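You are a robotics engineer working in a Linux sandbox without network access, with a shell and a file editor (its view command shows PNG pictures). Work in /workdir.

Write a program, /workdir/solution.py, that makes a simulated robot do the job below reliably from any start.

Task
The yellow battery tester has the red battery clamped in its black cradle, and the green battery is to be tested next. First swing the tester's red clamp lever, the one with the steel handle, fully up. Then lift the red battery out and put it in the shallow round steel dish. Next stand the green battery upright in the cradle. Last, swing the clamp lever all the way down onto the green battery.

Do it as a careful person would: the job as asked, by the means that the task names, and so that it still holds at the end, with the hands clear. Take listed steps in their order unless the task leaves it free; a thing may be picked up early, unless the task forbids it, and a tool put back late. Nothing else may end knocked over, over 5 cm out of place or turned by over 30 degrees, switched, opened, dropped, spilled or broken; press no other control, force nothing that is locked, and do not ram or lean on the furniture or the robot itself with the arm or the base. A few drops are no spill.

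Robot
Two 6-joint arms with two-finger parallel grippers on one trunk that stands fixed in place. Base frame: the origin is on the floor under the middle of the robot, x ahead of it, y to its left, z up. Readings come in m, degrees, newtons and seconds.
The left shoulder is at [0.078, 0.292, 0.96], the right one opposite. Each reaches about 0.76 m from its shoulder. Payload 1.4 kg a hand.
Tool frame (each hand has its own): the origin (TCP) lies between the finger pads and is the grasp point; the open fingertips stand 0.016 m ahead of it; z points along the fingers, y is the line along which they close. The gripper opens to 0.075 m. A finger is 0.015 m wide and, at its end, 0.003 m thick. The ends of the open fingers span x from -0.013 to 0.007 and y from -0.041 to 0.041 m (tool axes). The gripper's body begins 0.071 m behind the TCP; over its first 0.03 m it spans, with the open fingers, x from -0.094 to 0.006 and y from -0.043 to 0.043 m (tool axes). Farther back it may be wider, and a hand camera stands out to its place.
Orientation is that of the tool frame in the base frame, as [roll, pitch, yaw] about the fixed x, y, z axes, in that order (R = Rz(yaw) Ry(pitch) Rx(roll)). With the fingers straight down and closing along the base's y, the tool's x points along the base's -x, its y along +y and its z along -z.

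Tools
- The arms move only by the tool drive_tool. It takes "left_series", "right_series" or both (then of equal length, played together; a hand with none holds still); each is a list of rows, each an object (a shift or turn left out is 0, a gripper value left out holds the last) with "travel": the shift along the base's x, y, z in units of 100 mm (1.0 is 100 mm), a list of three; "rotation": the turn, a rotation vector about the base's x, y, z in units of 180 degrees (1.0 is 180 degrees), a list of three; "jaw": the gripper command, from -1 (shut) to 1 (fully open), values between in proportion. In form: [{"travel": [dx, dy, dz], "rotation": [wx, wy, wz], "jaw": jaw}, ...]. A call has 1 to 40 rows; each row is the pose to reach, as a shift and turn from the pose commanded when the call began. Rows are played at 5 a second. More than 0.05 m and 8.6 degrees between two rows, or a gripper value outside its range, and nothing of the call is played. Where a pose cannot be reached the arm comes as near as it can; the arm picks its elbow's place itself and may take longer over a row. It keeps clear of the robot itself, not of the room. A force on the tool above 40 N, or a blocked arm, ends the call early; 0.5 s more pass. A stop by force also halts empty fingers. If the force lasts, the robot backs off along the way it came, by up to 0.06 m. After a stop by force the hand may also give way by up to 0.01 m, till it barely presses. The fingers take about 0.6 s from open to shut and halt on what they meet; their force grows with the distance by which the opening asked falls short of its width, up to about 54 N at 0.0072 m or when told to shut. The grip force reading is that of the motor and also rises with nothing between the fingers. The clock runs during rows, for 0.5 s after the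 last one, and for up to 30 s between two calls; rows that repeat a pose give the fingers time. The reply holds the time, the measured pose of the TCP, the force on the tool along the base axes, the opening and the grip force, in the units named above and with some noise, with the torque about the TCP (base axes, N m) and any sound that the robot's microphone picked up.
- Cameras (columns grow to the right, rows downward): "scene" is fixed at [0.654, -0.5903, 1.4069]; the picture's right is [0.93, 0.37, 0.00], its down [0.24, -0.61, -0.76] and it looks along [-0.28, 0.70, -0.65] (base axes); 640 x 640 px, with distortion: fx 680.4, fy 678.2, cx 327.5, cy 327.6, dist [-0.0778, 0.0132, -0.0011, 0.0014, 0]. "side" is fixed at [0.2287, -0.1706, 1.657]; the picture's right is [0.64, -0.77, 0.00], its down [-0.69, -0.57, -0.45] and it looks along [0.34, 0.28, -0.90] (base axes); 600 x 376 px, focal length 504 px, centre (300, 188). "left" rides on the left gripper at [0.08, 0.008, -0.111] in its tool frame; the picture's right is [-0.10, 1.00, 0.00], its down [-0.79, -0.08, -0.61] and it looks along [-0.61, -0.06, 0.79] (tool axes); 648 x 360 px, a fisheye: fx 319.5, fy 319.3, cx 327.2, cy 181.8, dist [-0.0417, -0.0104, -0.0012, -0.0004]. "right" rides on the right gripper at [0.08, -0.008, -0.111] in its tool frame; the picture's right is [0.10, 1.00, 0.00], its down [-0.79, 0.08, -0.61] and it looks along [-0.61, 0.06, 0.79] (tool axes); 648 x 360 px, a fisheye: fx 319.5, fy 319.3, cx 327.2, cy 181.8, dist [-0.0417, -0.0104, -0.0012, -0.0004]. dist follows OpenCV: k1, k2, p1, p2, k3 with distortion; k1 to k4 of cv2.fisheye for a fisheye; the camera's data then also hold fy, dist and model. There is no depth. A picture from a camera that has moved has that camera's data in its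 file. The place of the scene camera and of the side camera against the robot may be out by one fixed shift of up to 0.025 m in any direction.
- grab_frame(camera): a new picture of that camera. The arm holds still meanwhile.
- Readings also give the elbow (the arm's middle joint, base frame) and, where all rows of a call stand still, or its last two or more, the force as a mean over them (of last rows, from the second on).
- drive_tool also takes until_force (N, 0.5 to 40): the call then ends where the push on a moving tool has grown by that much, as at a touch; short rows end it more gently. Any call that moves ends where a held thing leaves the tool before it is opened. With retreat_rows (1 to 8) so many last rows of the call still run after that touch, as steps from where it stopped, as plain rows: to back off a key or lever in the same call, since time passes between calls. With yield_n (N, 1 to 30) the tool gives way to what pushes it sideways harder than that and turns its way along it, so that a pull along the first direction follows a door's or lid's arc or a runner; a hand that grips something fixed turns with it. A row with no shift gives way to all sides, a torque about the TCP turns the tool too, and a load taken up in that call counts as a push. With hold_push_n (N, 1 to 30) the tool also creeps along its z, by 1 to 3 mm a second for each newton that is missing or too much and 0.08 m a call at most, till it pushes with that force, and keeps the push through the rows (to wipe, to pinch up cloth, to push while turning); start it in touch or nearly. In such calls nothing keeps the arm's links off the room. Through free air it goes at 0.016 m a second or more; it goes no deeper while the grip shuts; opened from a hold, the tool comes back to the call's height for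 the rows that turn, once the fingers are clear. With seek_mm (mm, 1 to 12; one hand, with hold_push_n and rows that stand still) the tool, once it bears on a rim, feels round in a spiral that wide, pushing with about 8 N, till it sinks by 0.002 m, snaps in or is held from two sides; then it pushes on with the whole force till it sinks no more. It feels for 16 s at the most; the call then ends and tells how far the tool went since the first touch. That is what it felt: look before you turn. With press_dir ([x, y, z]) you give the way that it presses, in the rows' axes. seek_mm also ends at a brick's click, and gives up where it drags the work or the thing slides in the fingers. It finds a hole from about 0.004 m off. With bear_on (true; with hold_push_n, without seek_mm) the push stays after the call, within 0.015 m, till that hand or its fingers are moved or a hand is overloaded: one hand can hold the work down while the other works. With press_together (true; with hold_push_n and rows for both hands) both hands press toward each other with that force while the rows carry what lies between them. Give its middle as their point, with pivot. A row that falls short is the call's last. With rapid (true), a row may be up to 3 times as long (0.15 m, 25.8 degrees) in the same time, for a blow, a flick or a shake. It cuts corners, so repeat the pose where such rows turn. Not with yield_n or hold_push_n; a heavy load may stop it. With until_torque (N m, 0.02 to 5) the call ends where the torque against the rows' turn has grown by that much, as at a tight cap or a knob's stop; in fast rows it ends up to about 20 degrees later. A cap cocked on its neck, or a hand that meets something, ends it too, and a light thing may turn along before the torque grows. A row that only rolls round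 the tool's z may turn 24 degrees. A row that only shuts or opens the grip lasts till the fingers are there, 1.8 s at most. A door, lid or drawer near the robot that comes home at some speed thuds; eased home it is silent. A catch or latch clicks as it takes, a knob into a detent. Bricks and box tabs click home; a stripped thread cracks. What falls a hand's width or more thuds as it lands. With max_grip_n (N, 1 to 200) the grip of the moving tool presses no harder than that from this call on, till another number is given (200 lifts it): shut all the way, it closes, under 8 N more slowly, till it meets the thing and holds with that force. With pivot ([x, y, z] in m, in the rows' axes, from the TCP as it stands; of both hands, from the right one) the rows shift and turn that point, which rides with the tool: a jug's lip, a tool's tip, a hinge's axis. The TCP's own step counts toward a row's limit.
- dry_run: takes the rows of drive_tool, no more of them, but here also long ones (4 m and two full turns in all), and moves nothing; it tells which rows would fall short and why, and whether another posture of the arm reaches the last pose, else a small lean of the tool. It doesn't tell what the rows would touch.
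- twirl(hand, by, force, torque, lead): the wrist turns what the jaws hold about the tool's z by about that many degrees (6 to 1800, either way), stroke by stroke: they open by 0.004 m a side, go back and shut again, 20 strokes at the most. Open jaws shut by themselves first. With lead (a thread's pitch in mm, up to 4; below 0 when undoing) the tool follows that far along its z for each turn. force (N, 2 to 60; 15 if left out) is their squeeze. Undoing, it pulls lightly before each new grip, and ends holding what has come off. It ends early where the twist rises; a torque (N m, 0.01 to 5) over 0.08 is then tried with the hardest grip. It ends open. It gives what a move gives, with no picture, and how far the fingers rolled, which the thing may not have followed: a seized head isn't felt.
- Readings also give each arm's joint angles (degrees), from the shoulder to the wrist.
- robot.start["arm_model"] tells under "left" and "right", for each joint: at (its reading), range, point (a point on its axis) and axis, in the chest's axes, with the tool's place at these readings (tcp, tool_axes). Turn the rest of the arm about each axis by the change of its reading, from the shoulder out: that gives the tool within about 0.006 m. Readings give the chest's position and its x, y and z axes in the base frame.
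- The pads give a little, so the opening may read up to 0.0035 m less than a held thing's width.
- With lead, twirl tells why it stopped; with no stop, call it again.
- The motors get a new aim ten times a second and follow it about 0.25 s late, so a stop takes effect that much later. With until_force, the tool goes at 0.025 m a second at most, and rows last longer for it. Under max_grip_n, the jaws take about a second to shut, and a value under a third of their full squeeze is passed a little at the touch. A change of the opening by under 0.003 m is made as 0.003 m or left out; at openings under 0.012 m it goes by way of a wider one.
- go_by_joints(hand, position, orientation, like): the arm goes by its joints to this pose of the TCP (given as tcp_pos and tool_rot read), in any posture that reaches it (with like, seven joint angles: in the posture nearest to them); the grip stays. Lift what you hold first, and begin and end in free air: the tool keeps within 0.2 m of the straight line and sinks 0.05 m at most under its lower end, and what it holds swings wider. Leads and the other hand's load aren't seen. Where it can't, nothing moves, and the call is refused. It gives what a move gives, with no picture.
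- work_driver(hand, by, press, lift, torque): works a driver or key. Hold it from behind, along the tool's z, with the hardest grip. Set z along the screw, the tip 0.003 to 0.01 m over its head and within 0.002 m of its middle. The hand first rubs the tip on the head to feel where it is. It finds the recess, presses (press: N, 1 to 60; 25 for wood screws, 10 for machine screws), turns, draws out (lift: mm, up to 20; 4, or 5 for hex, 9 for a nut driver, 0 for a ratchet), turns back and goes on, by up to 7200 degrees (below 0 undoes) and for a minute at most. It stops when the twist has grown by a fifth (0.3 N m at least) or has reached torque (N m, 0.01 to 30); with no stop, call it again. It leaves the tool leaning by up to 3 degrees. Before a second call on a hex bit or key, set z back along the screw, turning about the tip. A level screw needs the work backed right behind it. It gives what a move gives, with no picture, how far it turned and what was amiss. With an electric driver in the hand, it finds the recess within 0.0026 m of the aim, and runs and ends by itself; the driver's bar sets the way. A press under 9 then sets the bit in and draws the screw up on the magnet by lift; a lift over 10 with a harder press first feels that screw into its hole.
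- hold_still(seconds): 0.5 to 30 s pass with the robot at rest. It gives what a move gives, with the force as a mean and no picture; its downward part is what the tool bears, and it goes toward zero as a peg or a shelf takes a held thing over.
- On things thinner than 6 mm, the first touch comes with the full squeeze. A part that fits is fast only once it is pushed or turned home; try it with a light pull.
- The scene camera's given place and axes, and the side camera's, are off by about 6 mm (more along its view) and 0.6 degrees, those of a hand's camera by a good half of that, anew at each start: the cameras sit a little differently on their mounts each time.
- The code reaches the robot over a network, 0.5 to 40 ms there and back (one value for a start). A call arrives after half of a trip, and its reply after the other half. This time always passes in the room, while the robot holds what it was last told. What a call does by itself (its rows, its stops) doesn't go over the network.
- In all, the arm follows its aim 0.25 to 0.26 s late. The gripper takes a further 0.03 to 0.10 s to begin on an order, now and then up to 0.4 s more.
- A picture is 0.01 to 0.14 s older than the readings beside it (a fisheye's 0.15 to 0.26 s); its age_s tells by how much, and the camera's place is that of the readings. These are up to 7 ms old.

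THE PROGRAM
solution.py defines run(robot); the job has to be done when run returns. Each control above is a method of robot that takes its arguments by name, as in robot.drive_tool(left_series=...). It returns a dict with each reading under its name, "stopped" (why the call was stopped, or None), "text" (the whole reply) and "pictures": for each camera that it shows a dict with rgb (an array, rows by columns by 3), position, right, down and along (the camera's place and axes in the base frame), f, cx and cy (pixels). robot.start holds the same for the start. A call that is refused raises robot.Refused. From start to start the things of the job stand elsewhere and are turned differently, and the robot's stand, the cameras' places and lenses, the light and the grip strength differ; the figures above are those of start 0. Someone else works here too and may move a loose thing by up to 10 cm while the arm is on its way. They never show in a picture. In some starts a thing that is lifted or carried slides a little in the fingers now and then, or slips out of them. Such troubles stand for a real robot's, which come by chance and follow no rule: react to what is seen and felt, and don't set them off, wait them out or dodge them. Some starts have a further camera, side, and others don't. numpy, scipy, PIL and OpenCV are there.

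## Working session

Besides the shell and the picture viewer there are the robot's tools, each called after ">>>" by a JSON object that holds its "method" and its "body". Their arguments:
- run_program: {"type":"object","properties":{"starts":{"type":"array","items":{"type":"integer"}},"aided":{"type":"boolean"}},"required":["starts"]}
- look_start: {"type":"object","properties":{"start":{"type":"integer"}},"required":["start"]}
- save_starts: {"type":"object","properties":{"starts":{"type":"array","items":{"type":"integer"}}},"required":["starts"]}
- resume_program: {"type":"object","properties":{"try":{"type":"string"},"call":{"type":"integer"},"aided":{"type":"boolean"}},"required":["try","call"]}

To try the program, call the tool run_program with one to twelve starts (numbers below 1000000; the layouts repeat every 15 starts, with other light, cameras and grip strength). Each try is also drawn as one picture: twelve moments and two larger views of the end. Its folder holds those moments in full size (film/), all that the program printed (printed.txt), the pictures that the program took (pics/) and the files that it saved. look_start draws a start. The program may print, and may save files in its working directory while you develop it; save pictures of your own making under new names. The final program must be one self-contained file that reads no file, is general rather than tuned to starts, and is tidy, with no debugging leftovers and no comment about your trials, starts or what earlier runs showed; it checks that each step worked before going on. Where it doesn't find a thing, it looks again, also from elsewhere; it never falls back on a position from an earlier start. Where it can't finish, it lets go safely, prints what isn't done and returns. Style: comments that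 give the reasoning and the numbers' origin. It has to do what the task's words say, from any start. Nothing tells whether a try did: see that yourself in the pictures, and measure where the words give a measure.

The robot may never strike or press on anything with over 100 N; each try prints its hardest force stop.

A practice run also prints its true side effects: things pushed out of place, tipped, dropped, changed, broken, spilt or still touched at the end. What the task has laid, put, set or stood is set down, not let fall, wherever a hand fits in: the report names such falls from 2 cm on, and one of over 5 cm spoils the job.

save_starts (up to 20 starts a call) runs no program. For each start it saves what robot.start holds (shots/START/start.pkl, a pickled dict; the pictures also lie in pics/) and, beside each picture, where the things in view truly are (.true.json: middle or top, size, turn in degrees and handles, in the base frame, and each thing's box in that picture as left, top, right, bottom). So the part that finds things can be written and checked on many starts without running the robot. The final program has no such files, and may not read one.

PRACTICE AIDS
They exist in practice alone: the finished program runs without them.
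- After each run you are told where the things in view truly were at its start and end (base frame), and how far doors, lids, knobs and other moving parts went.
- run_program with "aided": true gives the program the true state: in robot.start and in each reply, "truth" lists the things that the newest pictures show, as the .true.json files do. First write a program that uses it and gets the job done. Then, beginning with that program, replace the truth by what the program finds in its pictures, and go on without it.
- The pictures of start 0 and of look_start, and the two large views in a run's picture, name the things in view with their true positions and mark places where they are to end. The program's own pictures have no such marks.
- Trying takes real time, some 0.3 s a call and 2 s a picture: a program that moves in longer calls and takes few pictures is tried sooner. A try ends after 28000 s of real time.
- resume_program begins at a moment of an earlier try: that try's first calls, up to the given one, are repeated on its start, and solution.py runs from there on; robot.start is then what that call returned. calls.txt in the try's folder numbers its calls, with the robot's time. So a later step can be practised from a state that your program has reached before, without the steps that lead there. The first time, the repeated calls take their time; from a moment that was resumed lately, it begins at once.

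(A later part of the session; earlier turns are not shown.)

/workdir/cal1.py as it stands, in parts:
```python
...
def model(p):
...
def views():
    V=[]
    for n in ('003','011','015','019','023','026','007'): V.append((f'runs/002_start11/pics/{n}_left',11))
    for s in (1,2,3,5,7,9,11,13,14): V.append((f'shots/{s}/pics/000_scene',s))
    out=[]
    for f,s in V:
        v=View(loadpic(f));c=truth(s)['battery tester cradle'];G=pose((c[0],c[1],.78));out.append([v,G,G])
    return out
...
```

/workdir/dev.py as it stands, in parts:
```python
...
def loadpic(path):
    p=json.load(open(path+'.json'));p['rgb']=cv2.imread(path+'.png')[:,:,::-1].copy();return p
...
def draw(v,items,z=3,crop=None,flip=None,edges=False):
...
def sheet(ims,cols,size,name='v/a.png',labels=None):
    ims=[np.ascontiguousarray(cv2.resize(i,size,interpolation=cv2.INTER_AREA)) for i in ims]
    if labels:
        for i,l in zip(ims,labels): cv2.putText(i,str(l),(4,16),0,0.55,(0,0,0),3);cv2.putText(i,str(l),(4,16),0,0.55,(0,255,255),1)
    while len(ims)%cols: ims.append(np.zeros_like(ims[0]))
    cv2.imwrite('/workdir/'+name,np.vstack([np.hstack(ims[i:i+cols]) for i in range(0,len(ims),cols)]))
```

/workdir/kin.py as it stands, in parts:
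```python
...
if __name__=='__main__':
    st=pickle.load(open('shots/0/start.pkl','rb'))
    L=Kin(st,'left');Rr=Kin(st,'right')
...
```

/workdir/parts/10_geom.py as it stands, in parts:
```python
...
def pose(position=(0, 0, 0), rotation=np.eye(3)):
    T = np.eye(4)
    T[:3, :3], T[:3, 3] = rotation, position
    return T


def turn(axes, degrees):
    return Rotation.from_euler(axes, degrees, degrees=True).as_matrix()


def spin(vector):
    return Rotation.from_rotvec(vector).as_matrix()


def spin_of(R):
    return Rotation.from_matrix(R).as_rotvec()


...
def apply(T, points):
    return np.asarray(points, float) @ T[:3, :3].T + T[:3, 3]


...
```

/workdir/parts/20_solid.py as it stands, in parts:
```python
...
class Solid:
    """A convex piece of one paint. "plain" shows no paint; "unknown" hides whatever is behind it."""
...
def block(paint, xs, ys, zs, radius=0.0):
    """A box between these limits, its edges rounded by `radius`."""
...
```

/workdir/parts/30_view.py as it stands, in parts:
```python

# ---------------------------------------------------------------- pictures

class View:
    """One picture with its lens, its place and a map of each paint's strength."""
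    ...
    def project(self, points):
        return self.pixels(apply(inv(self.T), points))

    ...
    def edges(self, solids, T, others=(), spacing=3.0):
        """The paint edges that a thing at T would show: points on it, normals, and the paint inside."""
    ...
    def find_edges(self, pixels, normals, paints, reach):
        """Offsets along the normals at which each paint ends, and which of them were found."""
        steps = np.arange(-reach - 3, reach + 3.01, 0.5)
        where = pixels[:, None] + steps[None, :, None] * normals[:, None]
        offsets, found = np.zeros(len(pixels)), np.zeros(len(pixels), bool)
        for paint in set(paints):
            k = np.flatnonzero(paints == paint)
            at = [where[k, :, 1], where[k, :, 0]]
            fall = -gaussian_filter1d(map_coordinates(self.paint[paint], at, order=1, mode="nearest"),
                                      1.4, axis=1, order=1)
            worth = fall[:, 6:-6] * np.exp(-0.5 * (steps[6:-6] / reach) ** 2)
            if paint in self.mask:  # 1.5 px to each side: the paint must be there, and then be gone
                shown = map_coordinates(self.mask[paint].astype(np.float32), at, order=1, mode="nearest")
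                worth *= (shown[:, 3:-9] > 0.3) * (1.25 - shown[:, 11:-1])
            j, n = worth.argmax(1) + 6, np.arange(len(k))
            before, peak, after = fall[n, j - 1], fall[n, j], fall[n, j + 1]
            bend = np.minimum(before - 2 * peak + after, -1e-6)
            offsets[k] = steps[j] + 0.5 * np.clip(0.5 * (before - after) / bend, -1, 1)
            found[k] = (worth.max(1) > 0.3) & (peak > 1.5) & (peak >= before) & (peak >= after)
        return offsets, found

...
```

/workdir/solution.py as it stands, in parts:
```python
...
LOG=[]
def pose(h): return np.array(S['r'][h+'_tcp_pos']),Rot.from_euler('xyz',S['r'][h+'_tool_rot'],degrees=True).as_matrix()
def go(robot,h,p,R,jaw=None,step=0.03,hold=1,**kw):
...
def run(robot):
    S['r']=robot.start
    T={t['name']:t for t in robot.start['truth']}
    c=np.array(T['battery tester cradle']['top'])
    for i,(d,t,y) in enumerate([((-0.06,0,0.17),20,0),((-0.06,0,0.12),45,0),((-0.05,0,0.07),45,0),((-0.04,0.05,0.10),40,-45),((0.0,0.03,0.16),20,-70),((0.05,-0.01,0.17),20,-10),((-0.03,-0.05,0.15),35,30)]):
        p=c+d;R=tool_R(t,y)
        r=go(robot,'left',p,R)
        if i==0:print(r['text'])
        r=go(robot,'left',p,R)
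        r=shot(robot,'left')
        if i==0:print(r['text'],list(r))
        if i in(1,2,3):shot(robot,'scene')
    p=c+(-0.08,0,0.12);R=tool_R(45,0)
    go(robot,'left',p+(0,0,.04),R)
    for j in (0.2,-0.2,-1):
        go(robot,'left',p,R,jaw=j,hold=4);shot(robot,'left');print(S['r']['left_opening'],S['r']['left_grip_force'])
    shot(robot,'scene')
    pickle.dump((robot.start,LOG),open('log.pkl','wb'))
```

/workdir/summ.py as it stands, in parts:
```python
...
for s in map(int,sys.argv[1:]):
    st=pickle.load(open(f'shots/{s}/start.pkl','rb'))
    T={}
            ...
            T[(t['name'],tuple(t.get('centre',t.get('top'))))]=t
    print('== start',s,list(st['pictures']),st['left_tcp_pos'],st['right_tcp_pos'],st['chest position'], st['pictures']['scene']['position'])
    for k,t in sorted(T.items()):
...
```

View /workdir/v/a.png

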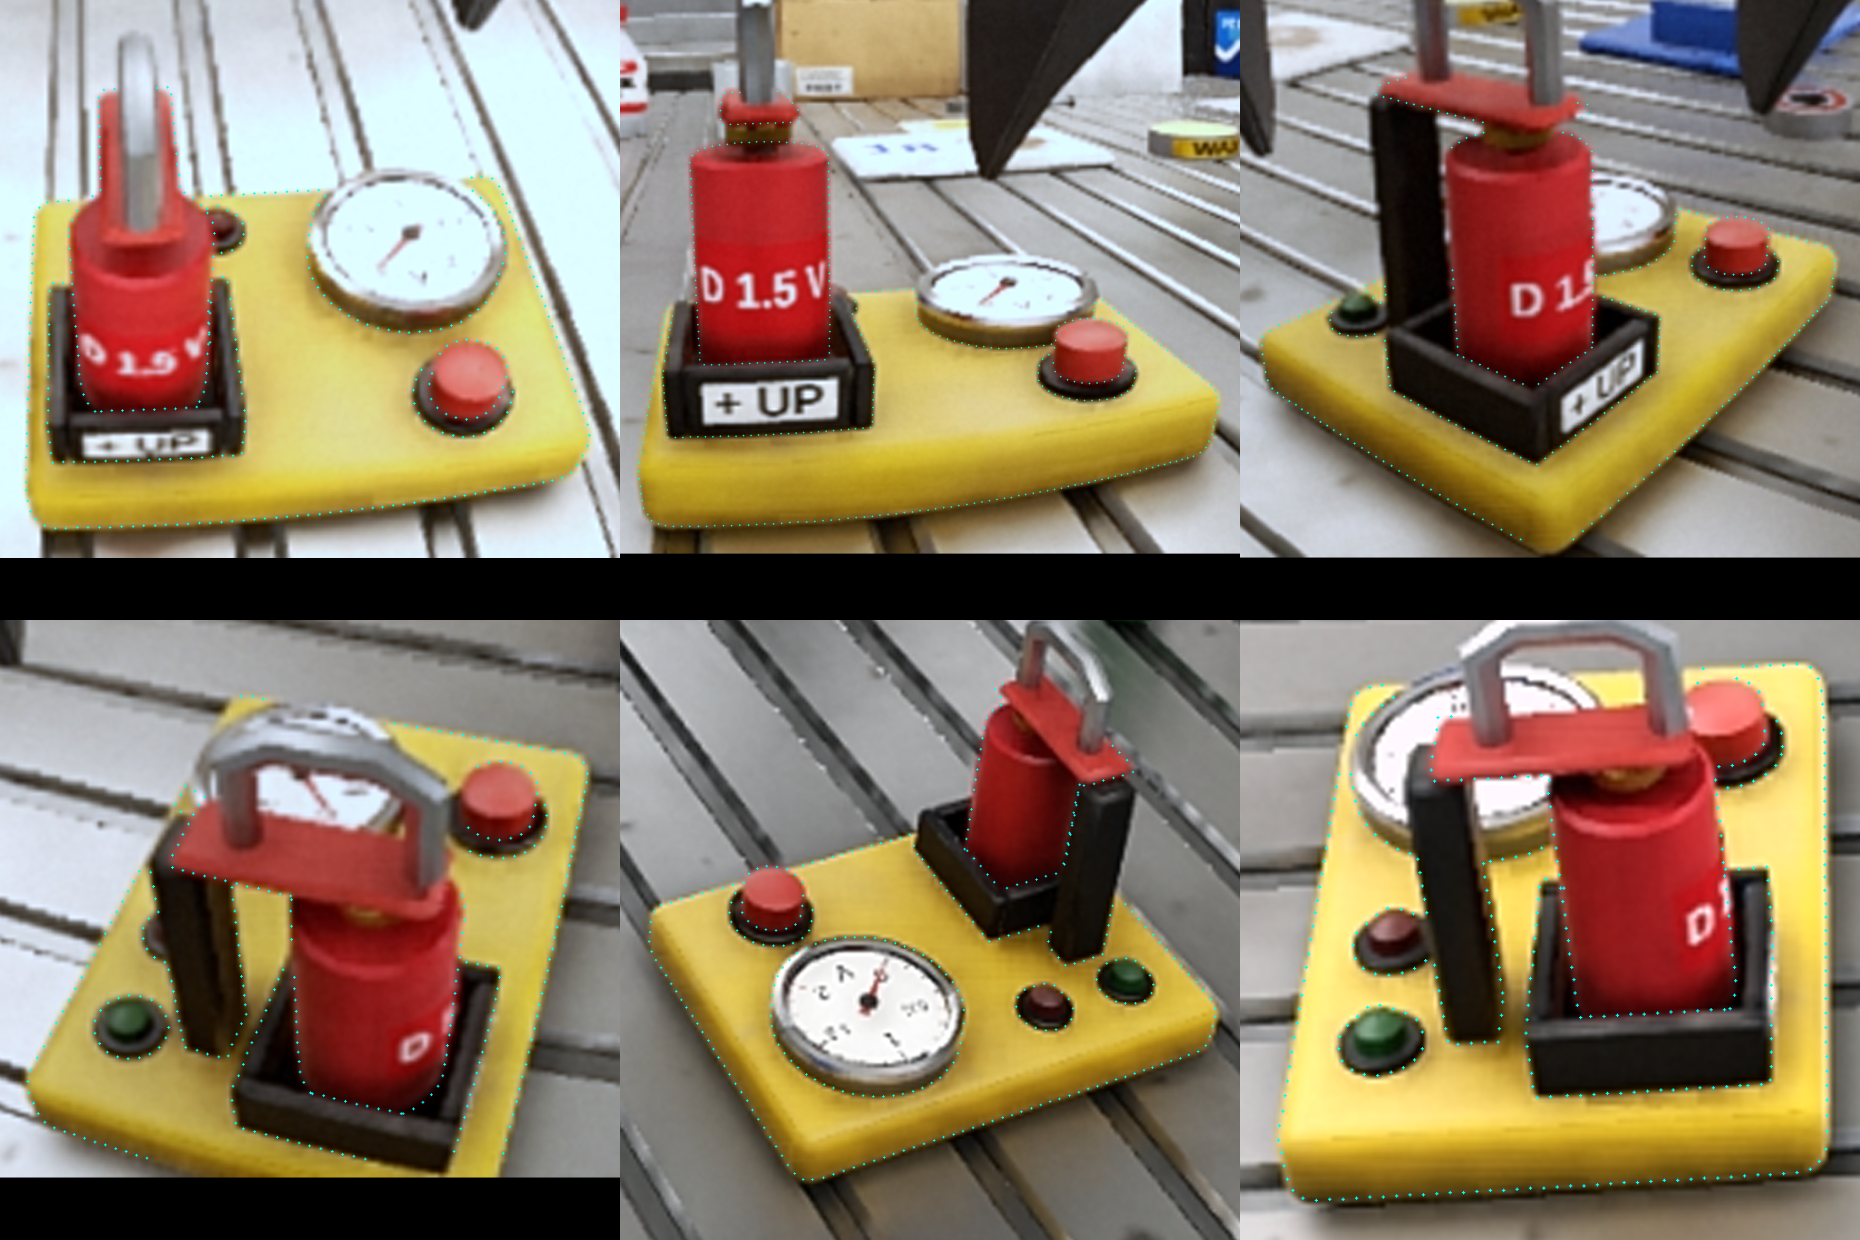

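```bash
cd /workdir; cat > cal3.py <<'E'
from cal1 import *
p,Ts=pickle.load(open('cal.pkl','rb'));S=model(p)
V=[x for i,x in enumerate(views()) if i not in (4,5)]
for i in (1,2,5):
    v=V[i][0];T=Ts[i]
    P,N,C=v.edges(S,T);rows=v.dev;px=v.project(apply(T,P));off,fo=v.find_edges(px,N,C,2)
    print([(k,int((rows[:,0]==k).sum()),int(fo[rows[:,0]==k].sum()),int((fo&(abs(off)<1.3))[rows[:,0]==k].sum())) for k in range(len(S))])
    print(np.c_[px,N,off][~fo][::12])
st=pickle.load(open('shots/0/start.pkl','rb'))
ims=[]
for h in('left','right'):
  M=[]
  for s in range(20):
    st=pickle.load(open(f'shots/{s}/start.pkl','rb'));v=View(st['pictures'][h])
    tool=pose(st[h+'_tcp_pos'],turn('xyz',st[h+'_tool_rot']));m=inv(tool)@v.T;M.append(np.r_[m[:3,3],np.degrees(spin_of(m[:3,:3])),v.f,v.centre,st[h+'_opening']])
  print(h,np.mean(M,0),np.std(M,0))
for n in('011','029','032','034'):
    v=View(loadpic(f'runs/002_start11/pics/{n}_left'));im=(255*(np.clip(v.rgb,0,255)/255)**.6).astype(np.uint8)[120:,100:560,::-1]
    ims.append(cv2.resize(im,None,fx=2,fy=2,interpolation=cv2.INTER_CUBIC))
sheet(ims,2,(920,480))
E
python3 cal3.py
```

```text
[(0, 139, 53, 53), (1, 63, 41, 41), (2, 0, 0, 0), (3, 6, 5, 5), (4, 7, 2, 2), (5, 0, 0, 0), (6, 0, 0, 0), (7, 26, 8, 8), (8, 23, 6, 6), (9, 30, 14, 14), (10, 0, 0, 0), (11, 2, 0, 0), (12, 73, 48, 48), (13, 24, 6, 6), (14, 0, 0, 0)]
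[[367.5948  70.1855   0.9844   0.1761   0.3067]
 [267.1965 105.2629   0.0748   0.9972  -1.    ]
 [156.8532  76.2266  -0.6166   0.7873  -0.0573]
 [163.661   35.1356  -0.2515  -0.9679  -0.5   ]
 [202.1191  26.2525  -0.1989  -0.98     0.3032]
 [239.6957  19.5865  -0.1505  -0.9886  -0.3993]
 [303.3889  12.4621  -0.0719  -0.9974  -0.383 ]
 [363.0273  10.6294   0.2591  -0.9659   0.5   ]
 [313.8503  47.4307   0.0553   0.9985  -0.4397]
 [288.3915  95.0381   0.9176  -0.3976  -1.    ]
 [220.8828  81.5237   0.0841   0.9965  -0.3933]
 [214.0452  71.6324  -0.9939  -0.11     1.    ]
 [195.6218  60.6377  -0.065    0.9979   0.1148]
 [180.1027  90.0391  -0.5434   0.8394  -1.5   ]
 [338.4696 162.9402   0.1177   0.993    0.8394]
 [297.5021  85.2663  -1.      -0.0026  -0.3771]
 [340.9662 179.5298   0.9998   0.0206   0.3305]
 [319.2158 171.4093  -0.0337  -0.9994   0.5943]]
[(0, 105, 54, 54), (1, 36, 19, 19), (2, 7, 4, 4), (3, 5, 5, 5), (4, 23, 19, 19), (5, 0, 0, 0), (6, 2, 0, 0), (7, 14, 5, 5), (8, 17, 10, 10), (9, 23, 19, 19), (10, 11, 5, 5), (11, 0, 0, 0), (12, 41, 20, 20), (13, 22, 5, 5), (14, 0, 0, 0)]
[[399.5554  75.9131   0.6532   0.7572   0.2654]
 [215.0389  82.326   -0.7249  -0.6888  -0.4436]
 [268.3042  30.5878  -0.6671  -0.745    0.    ]
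 [345.2927  22.325    0.5044  -0.8635   0.286 ]
 [397.0084  54.8222   0.5589  -0.8292   0.4434]
 [273.3705  58.5774   0.6242   0.7813   1.    ]
 [328.8406  64.3334   0.4163  -0.9092   0.4589]
 [277.7101  96.269    0.2323   0.9727   0.1883]
 [251.8474  97.0927   0.6073  -0.7945  -0.3156]
 [290.7869 113.3591  -1.       0.003    0.3435]
 [336.8303  75.7881   0.9976  -0.0686   0.5123]
 [334.0561 147.4204   0.2452  -0.9695   0.5   ]]
[(0, 111, 99, 99), (1, 2, 1, 1), (2, 13, 13, 13), (3, 14, 13, 13), (4, 0, 0, 0), (5, 0, 0, 0), (6, 22, 17, 17), (7, 55, 34, 34), (8, 15, 10, 10), (9, 19, 13, 13), (10, 16, 11, 11), (11, 16, 15, 15), (12, 24, 15, 15), (13, 12, 9, 9), (14, 0, 0, 0)]
[[521.3374 524.1124   0.3194   0.9476   0.278 ]
 [465.4549 456.645    0.7731  -0.6342   0.    ]
 [458.2712 527.8563  -0.0644  -0.9979  -0.2561]
 [423.148  510.2353   0.9686  -0.2485   0.2917]
 [426.8379 461.0886   0.3378  -0.9412  -0.4059]
 [510.6368 450.9396   0.9816   0.1908  -0.3004]]
left [  0.0804   0.008   -0.111  -28.4477 -31.3539  91.7646 319.5    319.3    327.2    181.8      0.075 ] [0.0002 0.0002 0.0002 0.0523 0.0693 0.0654 0.     0.     0.     0.     0.0001]
right [  0.0804  -0.008   -0.111  -30.5652 -27.6991  81.0785 319.5    319.3    327.2    181.8      0.075 ] [0.0008 0.0007 0.0001 0.0579 0.0618 0.0633 0.     0.     0.     0.     0.0001]
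```

View /workdir/v/a.png

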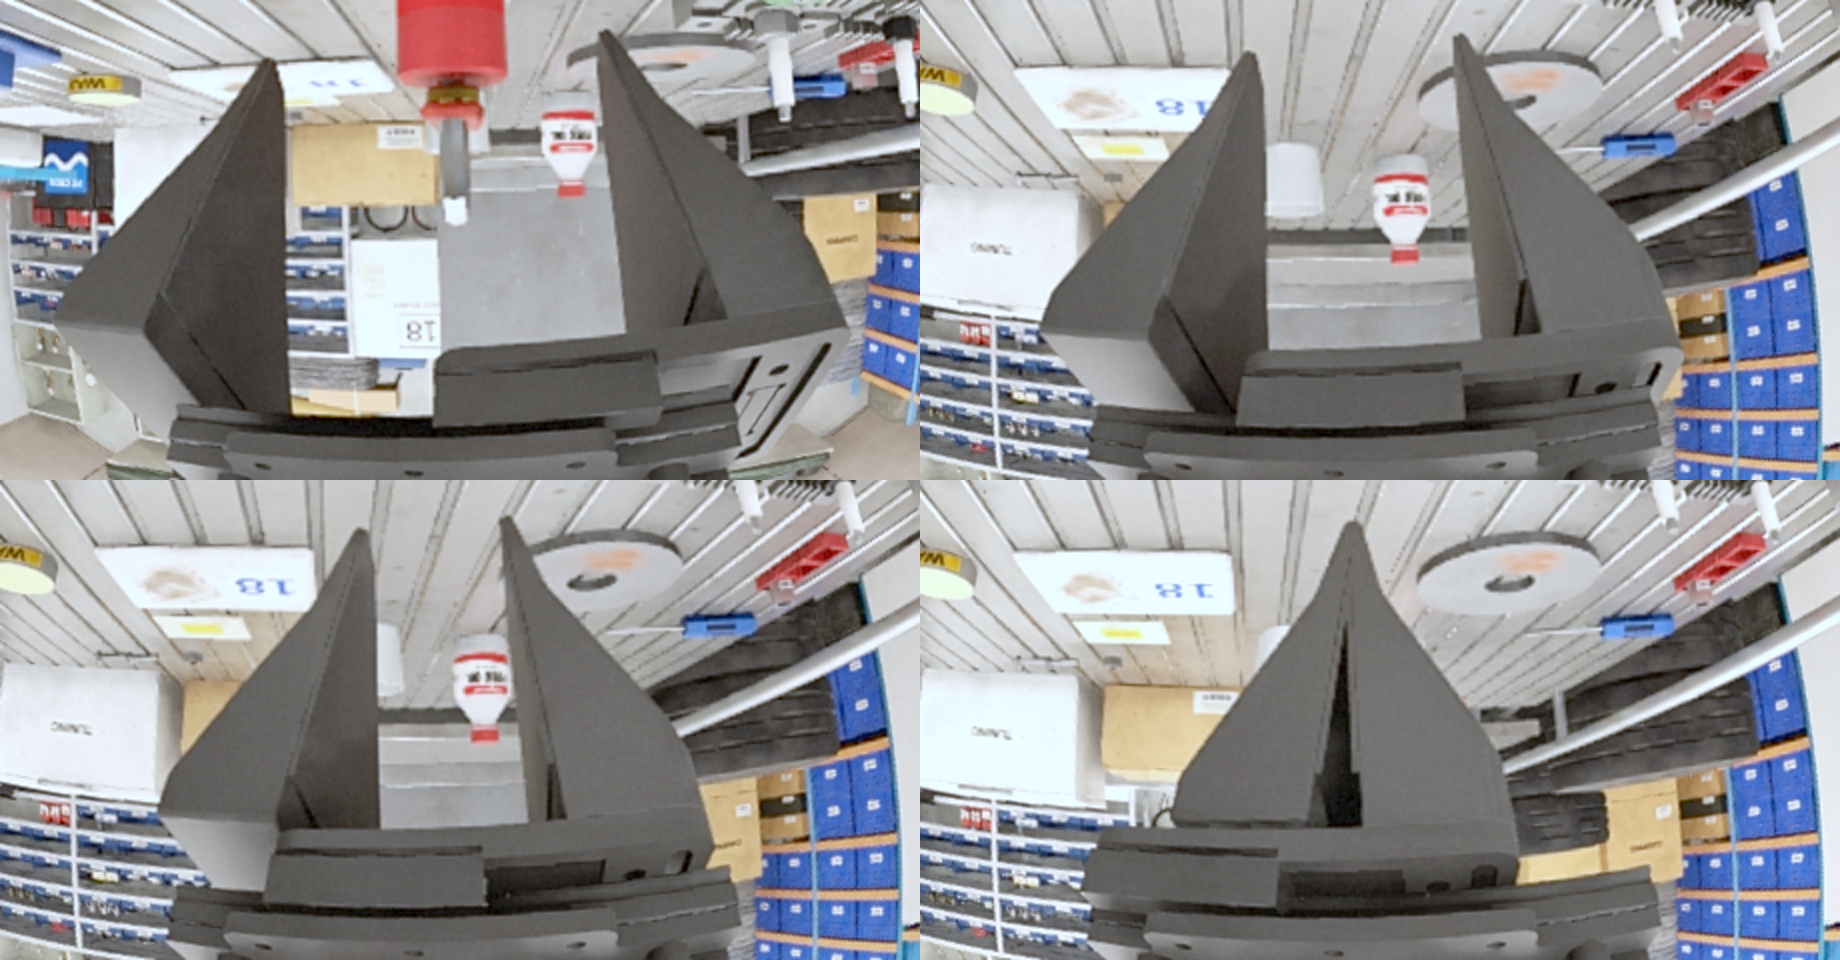

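```bash
cd /workdir; python3 - <<'E'
import re
s=open('parts/30_view.py').read()
s=s.replace("""            worth = fall[:, 6:-6] * np.exp(-0.5 * (steps[6:-6] / reach) ** 2)
""","""            peaks = (fall[:, 6:-6] >= np.maximum(fall[:, 5:-7], fall[:, 7:-5])) & (fall[:, 6:-6] > 1.2)
            worth = peaks * fall[:, 6:-6] * np.exp(-0.5 * (steps[6:-6] / reach) ** 2)
""")
s=s.replace("""                worth *= (shown[:, 3:-9] > 0.3) * (1.25 - shown[:, 11:-1])""","""                worth *= (np.maximum(shown[:, 3:-9], shown[:, 1:-11]) > 0.3) * (1.25 - shown[:, 11:-1])""")
s=s.replace("# 1.5 px to each side: the paint must be there, and then be gone","# the paint must show just inside, and should be gone just outside")
s=s.replace("(worth.max(1) > 0.3) & (peak > 1.5) & (peak >= before) & (peak >= after)","worth.max(1) > 0")
open('parts/30_view.py','w').write(s)
E
python3 cal2.py | head -2
cat > cal4.py <<'E'
from dev import *
F0=dict(xf=.006,zt=.016,tt=.002,xt=.000,z1=-.002,t1=.006,x1=-.016,z2=-.04,t2=.022,x2=-.055,g2=.002,gt=0.)
def fingers(p,o):
    g=type('o',(),p);S=[]
    for s in(-1,1):
        h=o/2+g.gt
        def ring(z,t,x,dg): return [(g.xf,s*(h+dg),z),(g.xf,s*(h+t),z),(x,s*(h+dg),z),(x,s*(h+dg+.002),z)]
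        S+=[Solid('dark',ring(g.zt,g.tt,g.xt,0)+ring(g.z1,g.t1,g.x1,0)),Solid('dark',ring(g.z1,g.t1,g.x1,0)+ring(g.z2,g.t2,g.x2,g.g2))]
    S.append(block('unknown',(-.094,.008),(-o/2-.032,o/2+.032),(-.1,-.038)))
    return S
V=[]
for h in('left','right'):
  for s in range(20):
    st=pickle.load(open(f'shots/{s}/start.pkl','rb'));v=View(st['pictures'][h])
    tool=pose(st[h+'_tcp_pos'],turn('xyz',st[h+'_tool_rot']))
    if h=='right':print((inv(tool)@v.T)[:3,3],end='')
    V.append([v,tool,tool,st[h+'_opening'],len(V)])
st,L=pickle.load(open('runs/002_start11/log.pkl','rb'))
for c,r,m in L:
    if c=='left':
        tool=pose(m['left_tcp_pos'],turn('xyz',m['left_tool_rot']));v=View(r['pictures']['left']);V.append([v,tool,tool,m['left_opening'],11])
        print((inv(tool)@v.T)[:3,3],m['left_opening'])
for x in V[40:]:
    x[0].T=x[1]@inv(V[11][1])@V[11][0].T
p=dict(F0);keys=list(p);nk=len(keys);sig=np.array([.0003 if k in('xf','zt','z1','z2') else .003 for k in keys])
E=[np.eye(4) for i in range(40)];sl=np.array([.003,.003,.003,.005,.005,.005])
for it,reach in enumerate([14,14,12,10,8,8,6,6,5,4,4,3,3,3,2,2,2,2]):
    n=nk+6*40;H=np.zeros((n,n));g=np.zeros(n);st=[]
    H[:nk,:nk]+=np.diag(sig**-2);g[:nk]-=np.array([p[k]-F0[k] for k in keys])/sig**2
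    S=fingers(p,.075);D=[]
    for k in keys:
        q=dict(p);q[k]+=1e-5;D.append([(b.corners-a.corners)/1e-5 for a,b in zip(S,fingers(q,.075))])
    for v,G,_,o,i in V:
        S=fingers(p,max(o,1e-4));T=G@E[i]
        P,N,C=v.edges(S,T);rows=v.dev;px=v.project(apply(T,P));off,fo=v.find_edges(px,N,C,reach)
        J=np.zeros((len(P),n))
        for j,d in enumerate(1e-5*np.eye(6)): J[:,nk+6*i+j]=((v.project(apply(T@pose(d[:3],spin(d[3:])),P))-px)*N).sum(1)/1e-5
        for j in range(nk):
            dP=np.array([D[j][int(r[0])][int(r[8])]*(1-r[10])+D[j][int(r[0])][int(r[9])]*r[10] for r in rows])
            J[:,j]=((v.project(apply(T,P+1e-5*dP))-px)*N).sum(1)/1e-5
        w=fo/(1+(off/max(.7,reach/3))**2)/max(2,reach/3)**2
        H+=J.T@(J*w[:,None]);g+=J.T@(w*off)
        st.append(round(float((fo&(abs(off)<1.3)).mean()),2))
    for i in range(40):
        s=slice(nk+6*i,nk+6*i+6);H[s,s]+=np.diag(sl**-2);g[s]-=np.r_[E[i][:3,3],spin_of(E[i][:3,:3])]/sl**2
    d=np.linalg.solve(H,g)
    for j,k in enumerate(keys):p[k]+=d[j]
    for i in range(40): e=d[nk+6*i:nk+6*i+6];E[i]=E[i]@pose(e[:3],spin(e[3:]))
print(st);print({k:round(float(x)*1000,1) for k,x in p.items()})
A=np.array([np.r_[1000*e[:3,3],np.degrees(spin_of(e[:3,:3]))] for e in E])
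print(A[:20].round(1));print(A[:20].mean(0),A[:20].std(0),A[20:].mean(0),A[20:].std(0))
sheet([draw(V[i][0],[(fingers(p,max(V[i][3],1e-4)),V[i][1]@E[V[i][4]])],3,(120,120,540,330),edges=True) for i in (2,7,25,33,-2,-1)],2,(840,420))
E
python3 cal4.py
```

```text
[(0.94, 0.05), (0.89, -0.06), (0.95, 0.12), (0.94, 0.01), (0.93, -0.02), (0.99, -0.04), (0.98, -0.01), (0.96, -0.02), (0.97, 0.01), (0.99, -0.08), (0.98, -0.03), (0.97, -0.04), (0.98, 0.06), (0.98, -0.0)]
{'bx0': -34.2, 'bx1': 76.0, 'by0': -119.2, 'by1': 30.9, 'bh': 22.2, 'br': 6.0, 'co': 23.8, 'ch': 39.1, 'px': 37.4, 'pa': 5.2, 'pb': 6.8, 'ph': 91.9, 'dx': 41.0, 'dy': -79.3, 'dr': 29.2, 'dh': 31.5, 'ux': -12.2, 'uy': -84.4, 'ur': 9.6, 'uh': 35.7, 'cr': 13.3, 'chh': 25.3, 'l1x': 56.3, 'l1y': 6.0, 'l2y': -24.0, 'lr': 8.7, 'lh': 23.8, 'rx': -0.3, 'ry': -0.1, 'rr': 16.4, 'rh': 85.2, 'lx0': -49.9, 'lx1': -0.2, 'lw': 8.6, 'lz0': -0.3, 'lz1': 2.2}
[ 0.0797 -0.0083 -0.1111][ 0.081  -0.0084 -0.111 ][ 0.0805 -0.0068 -0.1109][ 0.0813 -0.0076 -0.1109][ 0.0818 -0.0074 -0.1113][ 0.0799 -0.0084 -0.1111][ 0.0812 -0.0084 -0.1111][ 0.0814 -0.0081 -0.111 ][ 0.0794 -0.007  -0.111 ][ 0.0795 -0.007  -0.1108][ 0.0814 -0.0074 -0.1111][ 0.0797 -0.0088 -0.1109][ 0.0796 -0.0084 -0.1109][ 0.0809 -0.0087 -0.1108][ 0.0813 -0.0083 -0.1107][ 0.0791 -0.0087 -0.111 ][ 0.0797 -0.0069 -0.1112][ 0.0792 -0.0077 -0.111 ][ 0.08   -0.0091 -0.1109][ 0.0802 -0.0094 -0.1109][ 0.0807  0.0077 -0.111 ] 0.0749
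[ 0.0801  0.008  -0.1111] 0.0749
[ 0.0807  0.0081 -0.1108] 0.0749
[ 0.0804  0.0077 -0.1109] 0.0749
[ 0.0805  0.008  -0.111 ] 0.0749
[ 0.0808  0.0078 -0.1109] 0.0749
[ 0.0802  0.0083 -0.111 ] 0.0749
[ 0.0804  0.0082 -0.1108] 0.045
[ 0.0805  0.008  -0.1107] 0.0299
[ 0.0804  0.0078 -0.1109] 0.0
[0.95, 0.87, 0.98, 0.92, 0.94, 0.95, 0.89, 0.95, 0.9, 0.92, 0.91, 0.94, 0.92, 0.95, 0.96, 0.98, 0.93, 0.93, 0.92, 0.85, 0.96, 0.88, 0.94, 0.97, 0.93, 0.9, 0.88, 0.93, 0.98, 0.87, 0.96, 0.9, 0.92, 0.88, 0.97, 0.98, 0.88, 0.96, 0.92, 0.95, 0.94, 0.86, 0.9, 0.96, 0.96, 0.94, 0.92, 0.94, 0.88, 0.14]
{'xf': 5.9, 'zt': 16.5, 'tt': 3.3, 'xt': -4.8, 'z1': -2.9, 't1': 5.5, 'x1': -21.2, 'z2': -40.0, 't2': 19.7, 'x2': -54.5, 'g2': 4.5, 'gt': 0.1}
[[ 1.5  1.5 -2.4 -0.1 -0.   0.1]
 [ 1.4 -1.6 -2.1  0.1  0.  -0. ]
 [-1.  -3.3 -1.7  0.  -0.  -0. ]
 [-3.   0.3 -0.8  0.1  0.  -0.1]
 [-5.4 -2.   1.5 -0.   0.   0. ]
 [-1.1 -2.5  3.4 -0.2 -0.   0.1]
 [-3.2  0.4  2.1  0.1  0.  -0.1]
 [ 2.9  4.  -2.4 -0.1 -0.   0.1]
 [-7.7 -0.3  0.3 -0.  -0.   0. ]
 [ 2.4 -1.  -4.4 -0.  -0.   0. ]
 [-4.6  1.1 -0.  -0.   0.   0. ]
 [ 2.4 -3.8 -3.2 -0.3  0.1  0.1]
 [-2.3 -1.2 -3.3  0.  -0.   0. ]
 [ 2.7  5.1 -3.9  0.2  0.  -0.1]
 [-0.6  0.7 -2.1 -0.1  0.1  0.1]
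 [ 3.9 -1.5 -6.   0.  -0.   0. ]
 [-1.2  0.9 -0.8  0.1  0.1 -0.1]
 [-2.6 -0.2  0.8 -0.   0.   0. ]
 [-0.9 -1.  -2.5  0.1 -0.  -0.1]
 [ 2.6  3.3 -4.3 -0.1  0.   0. ]]
[-0.6932 -0.0536 -1.5821 -0.0107  0.0091  0.0059] [3.0663 2.26   2.3442 0.1054 0.0395 0.0618] [-0.1833 -0.2161 -0.4803  0.0723  0.0081 -0.0364] [3.1188 2.9411 3.0777 0.0984 0.0282 0.0702]
```

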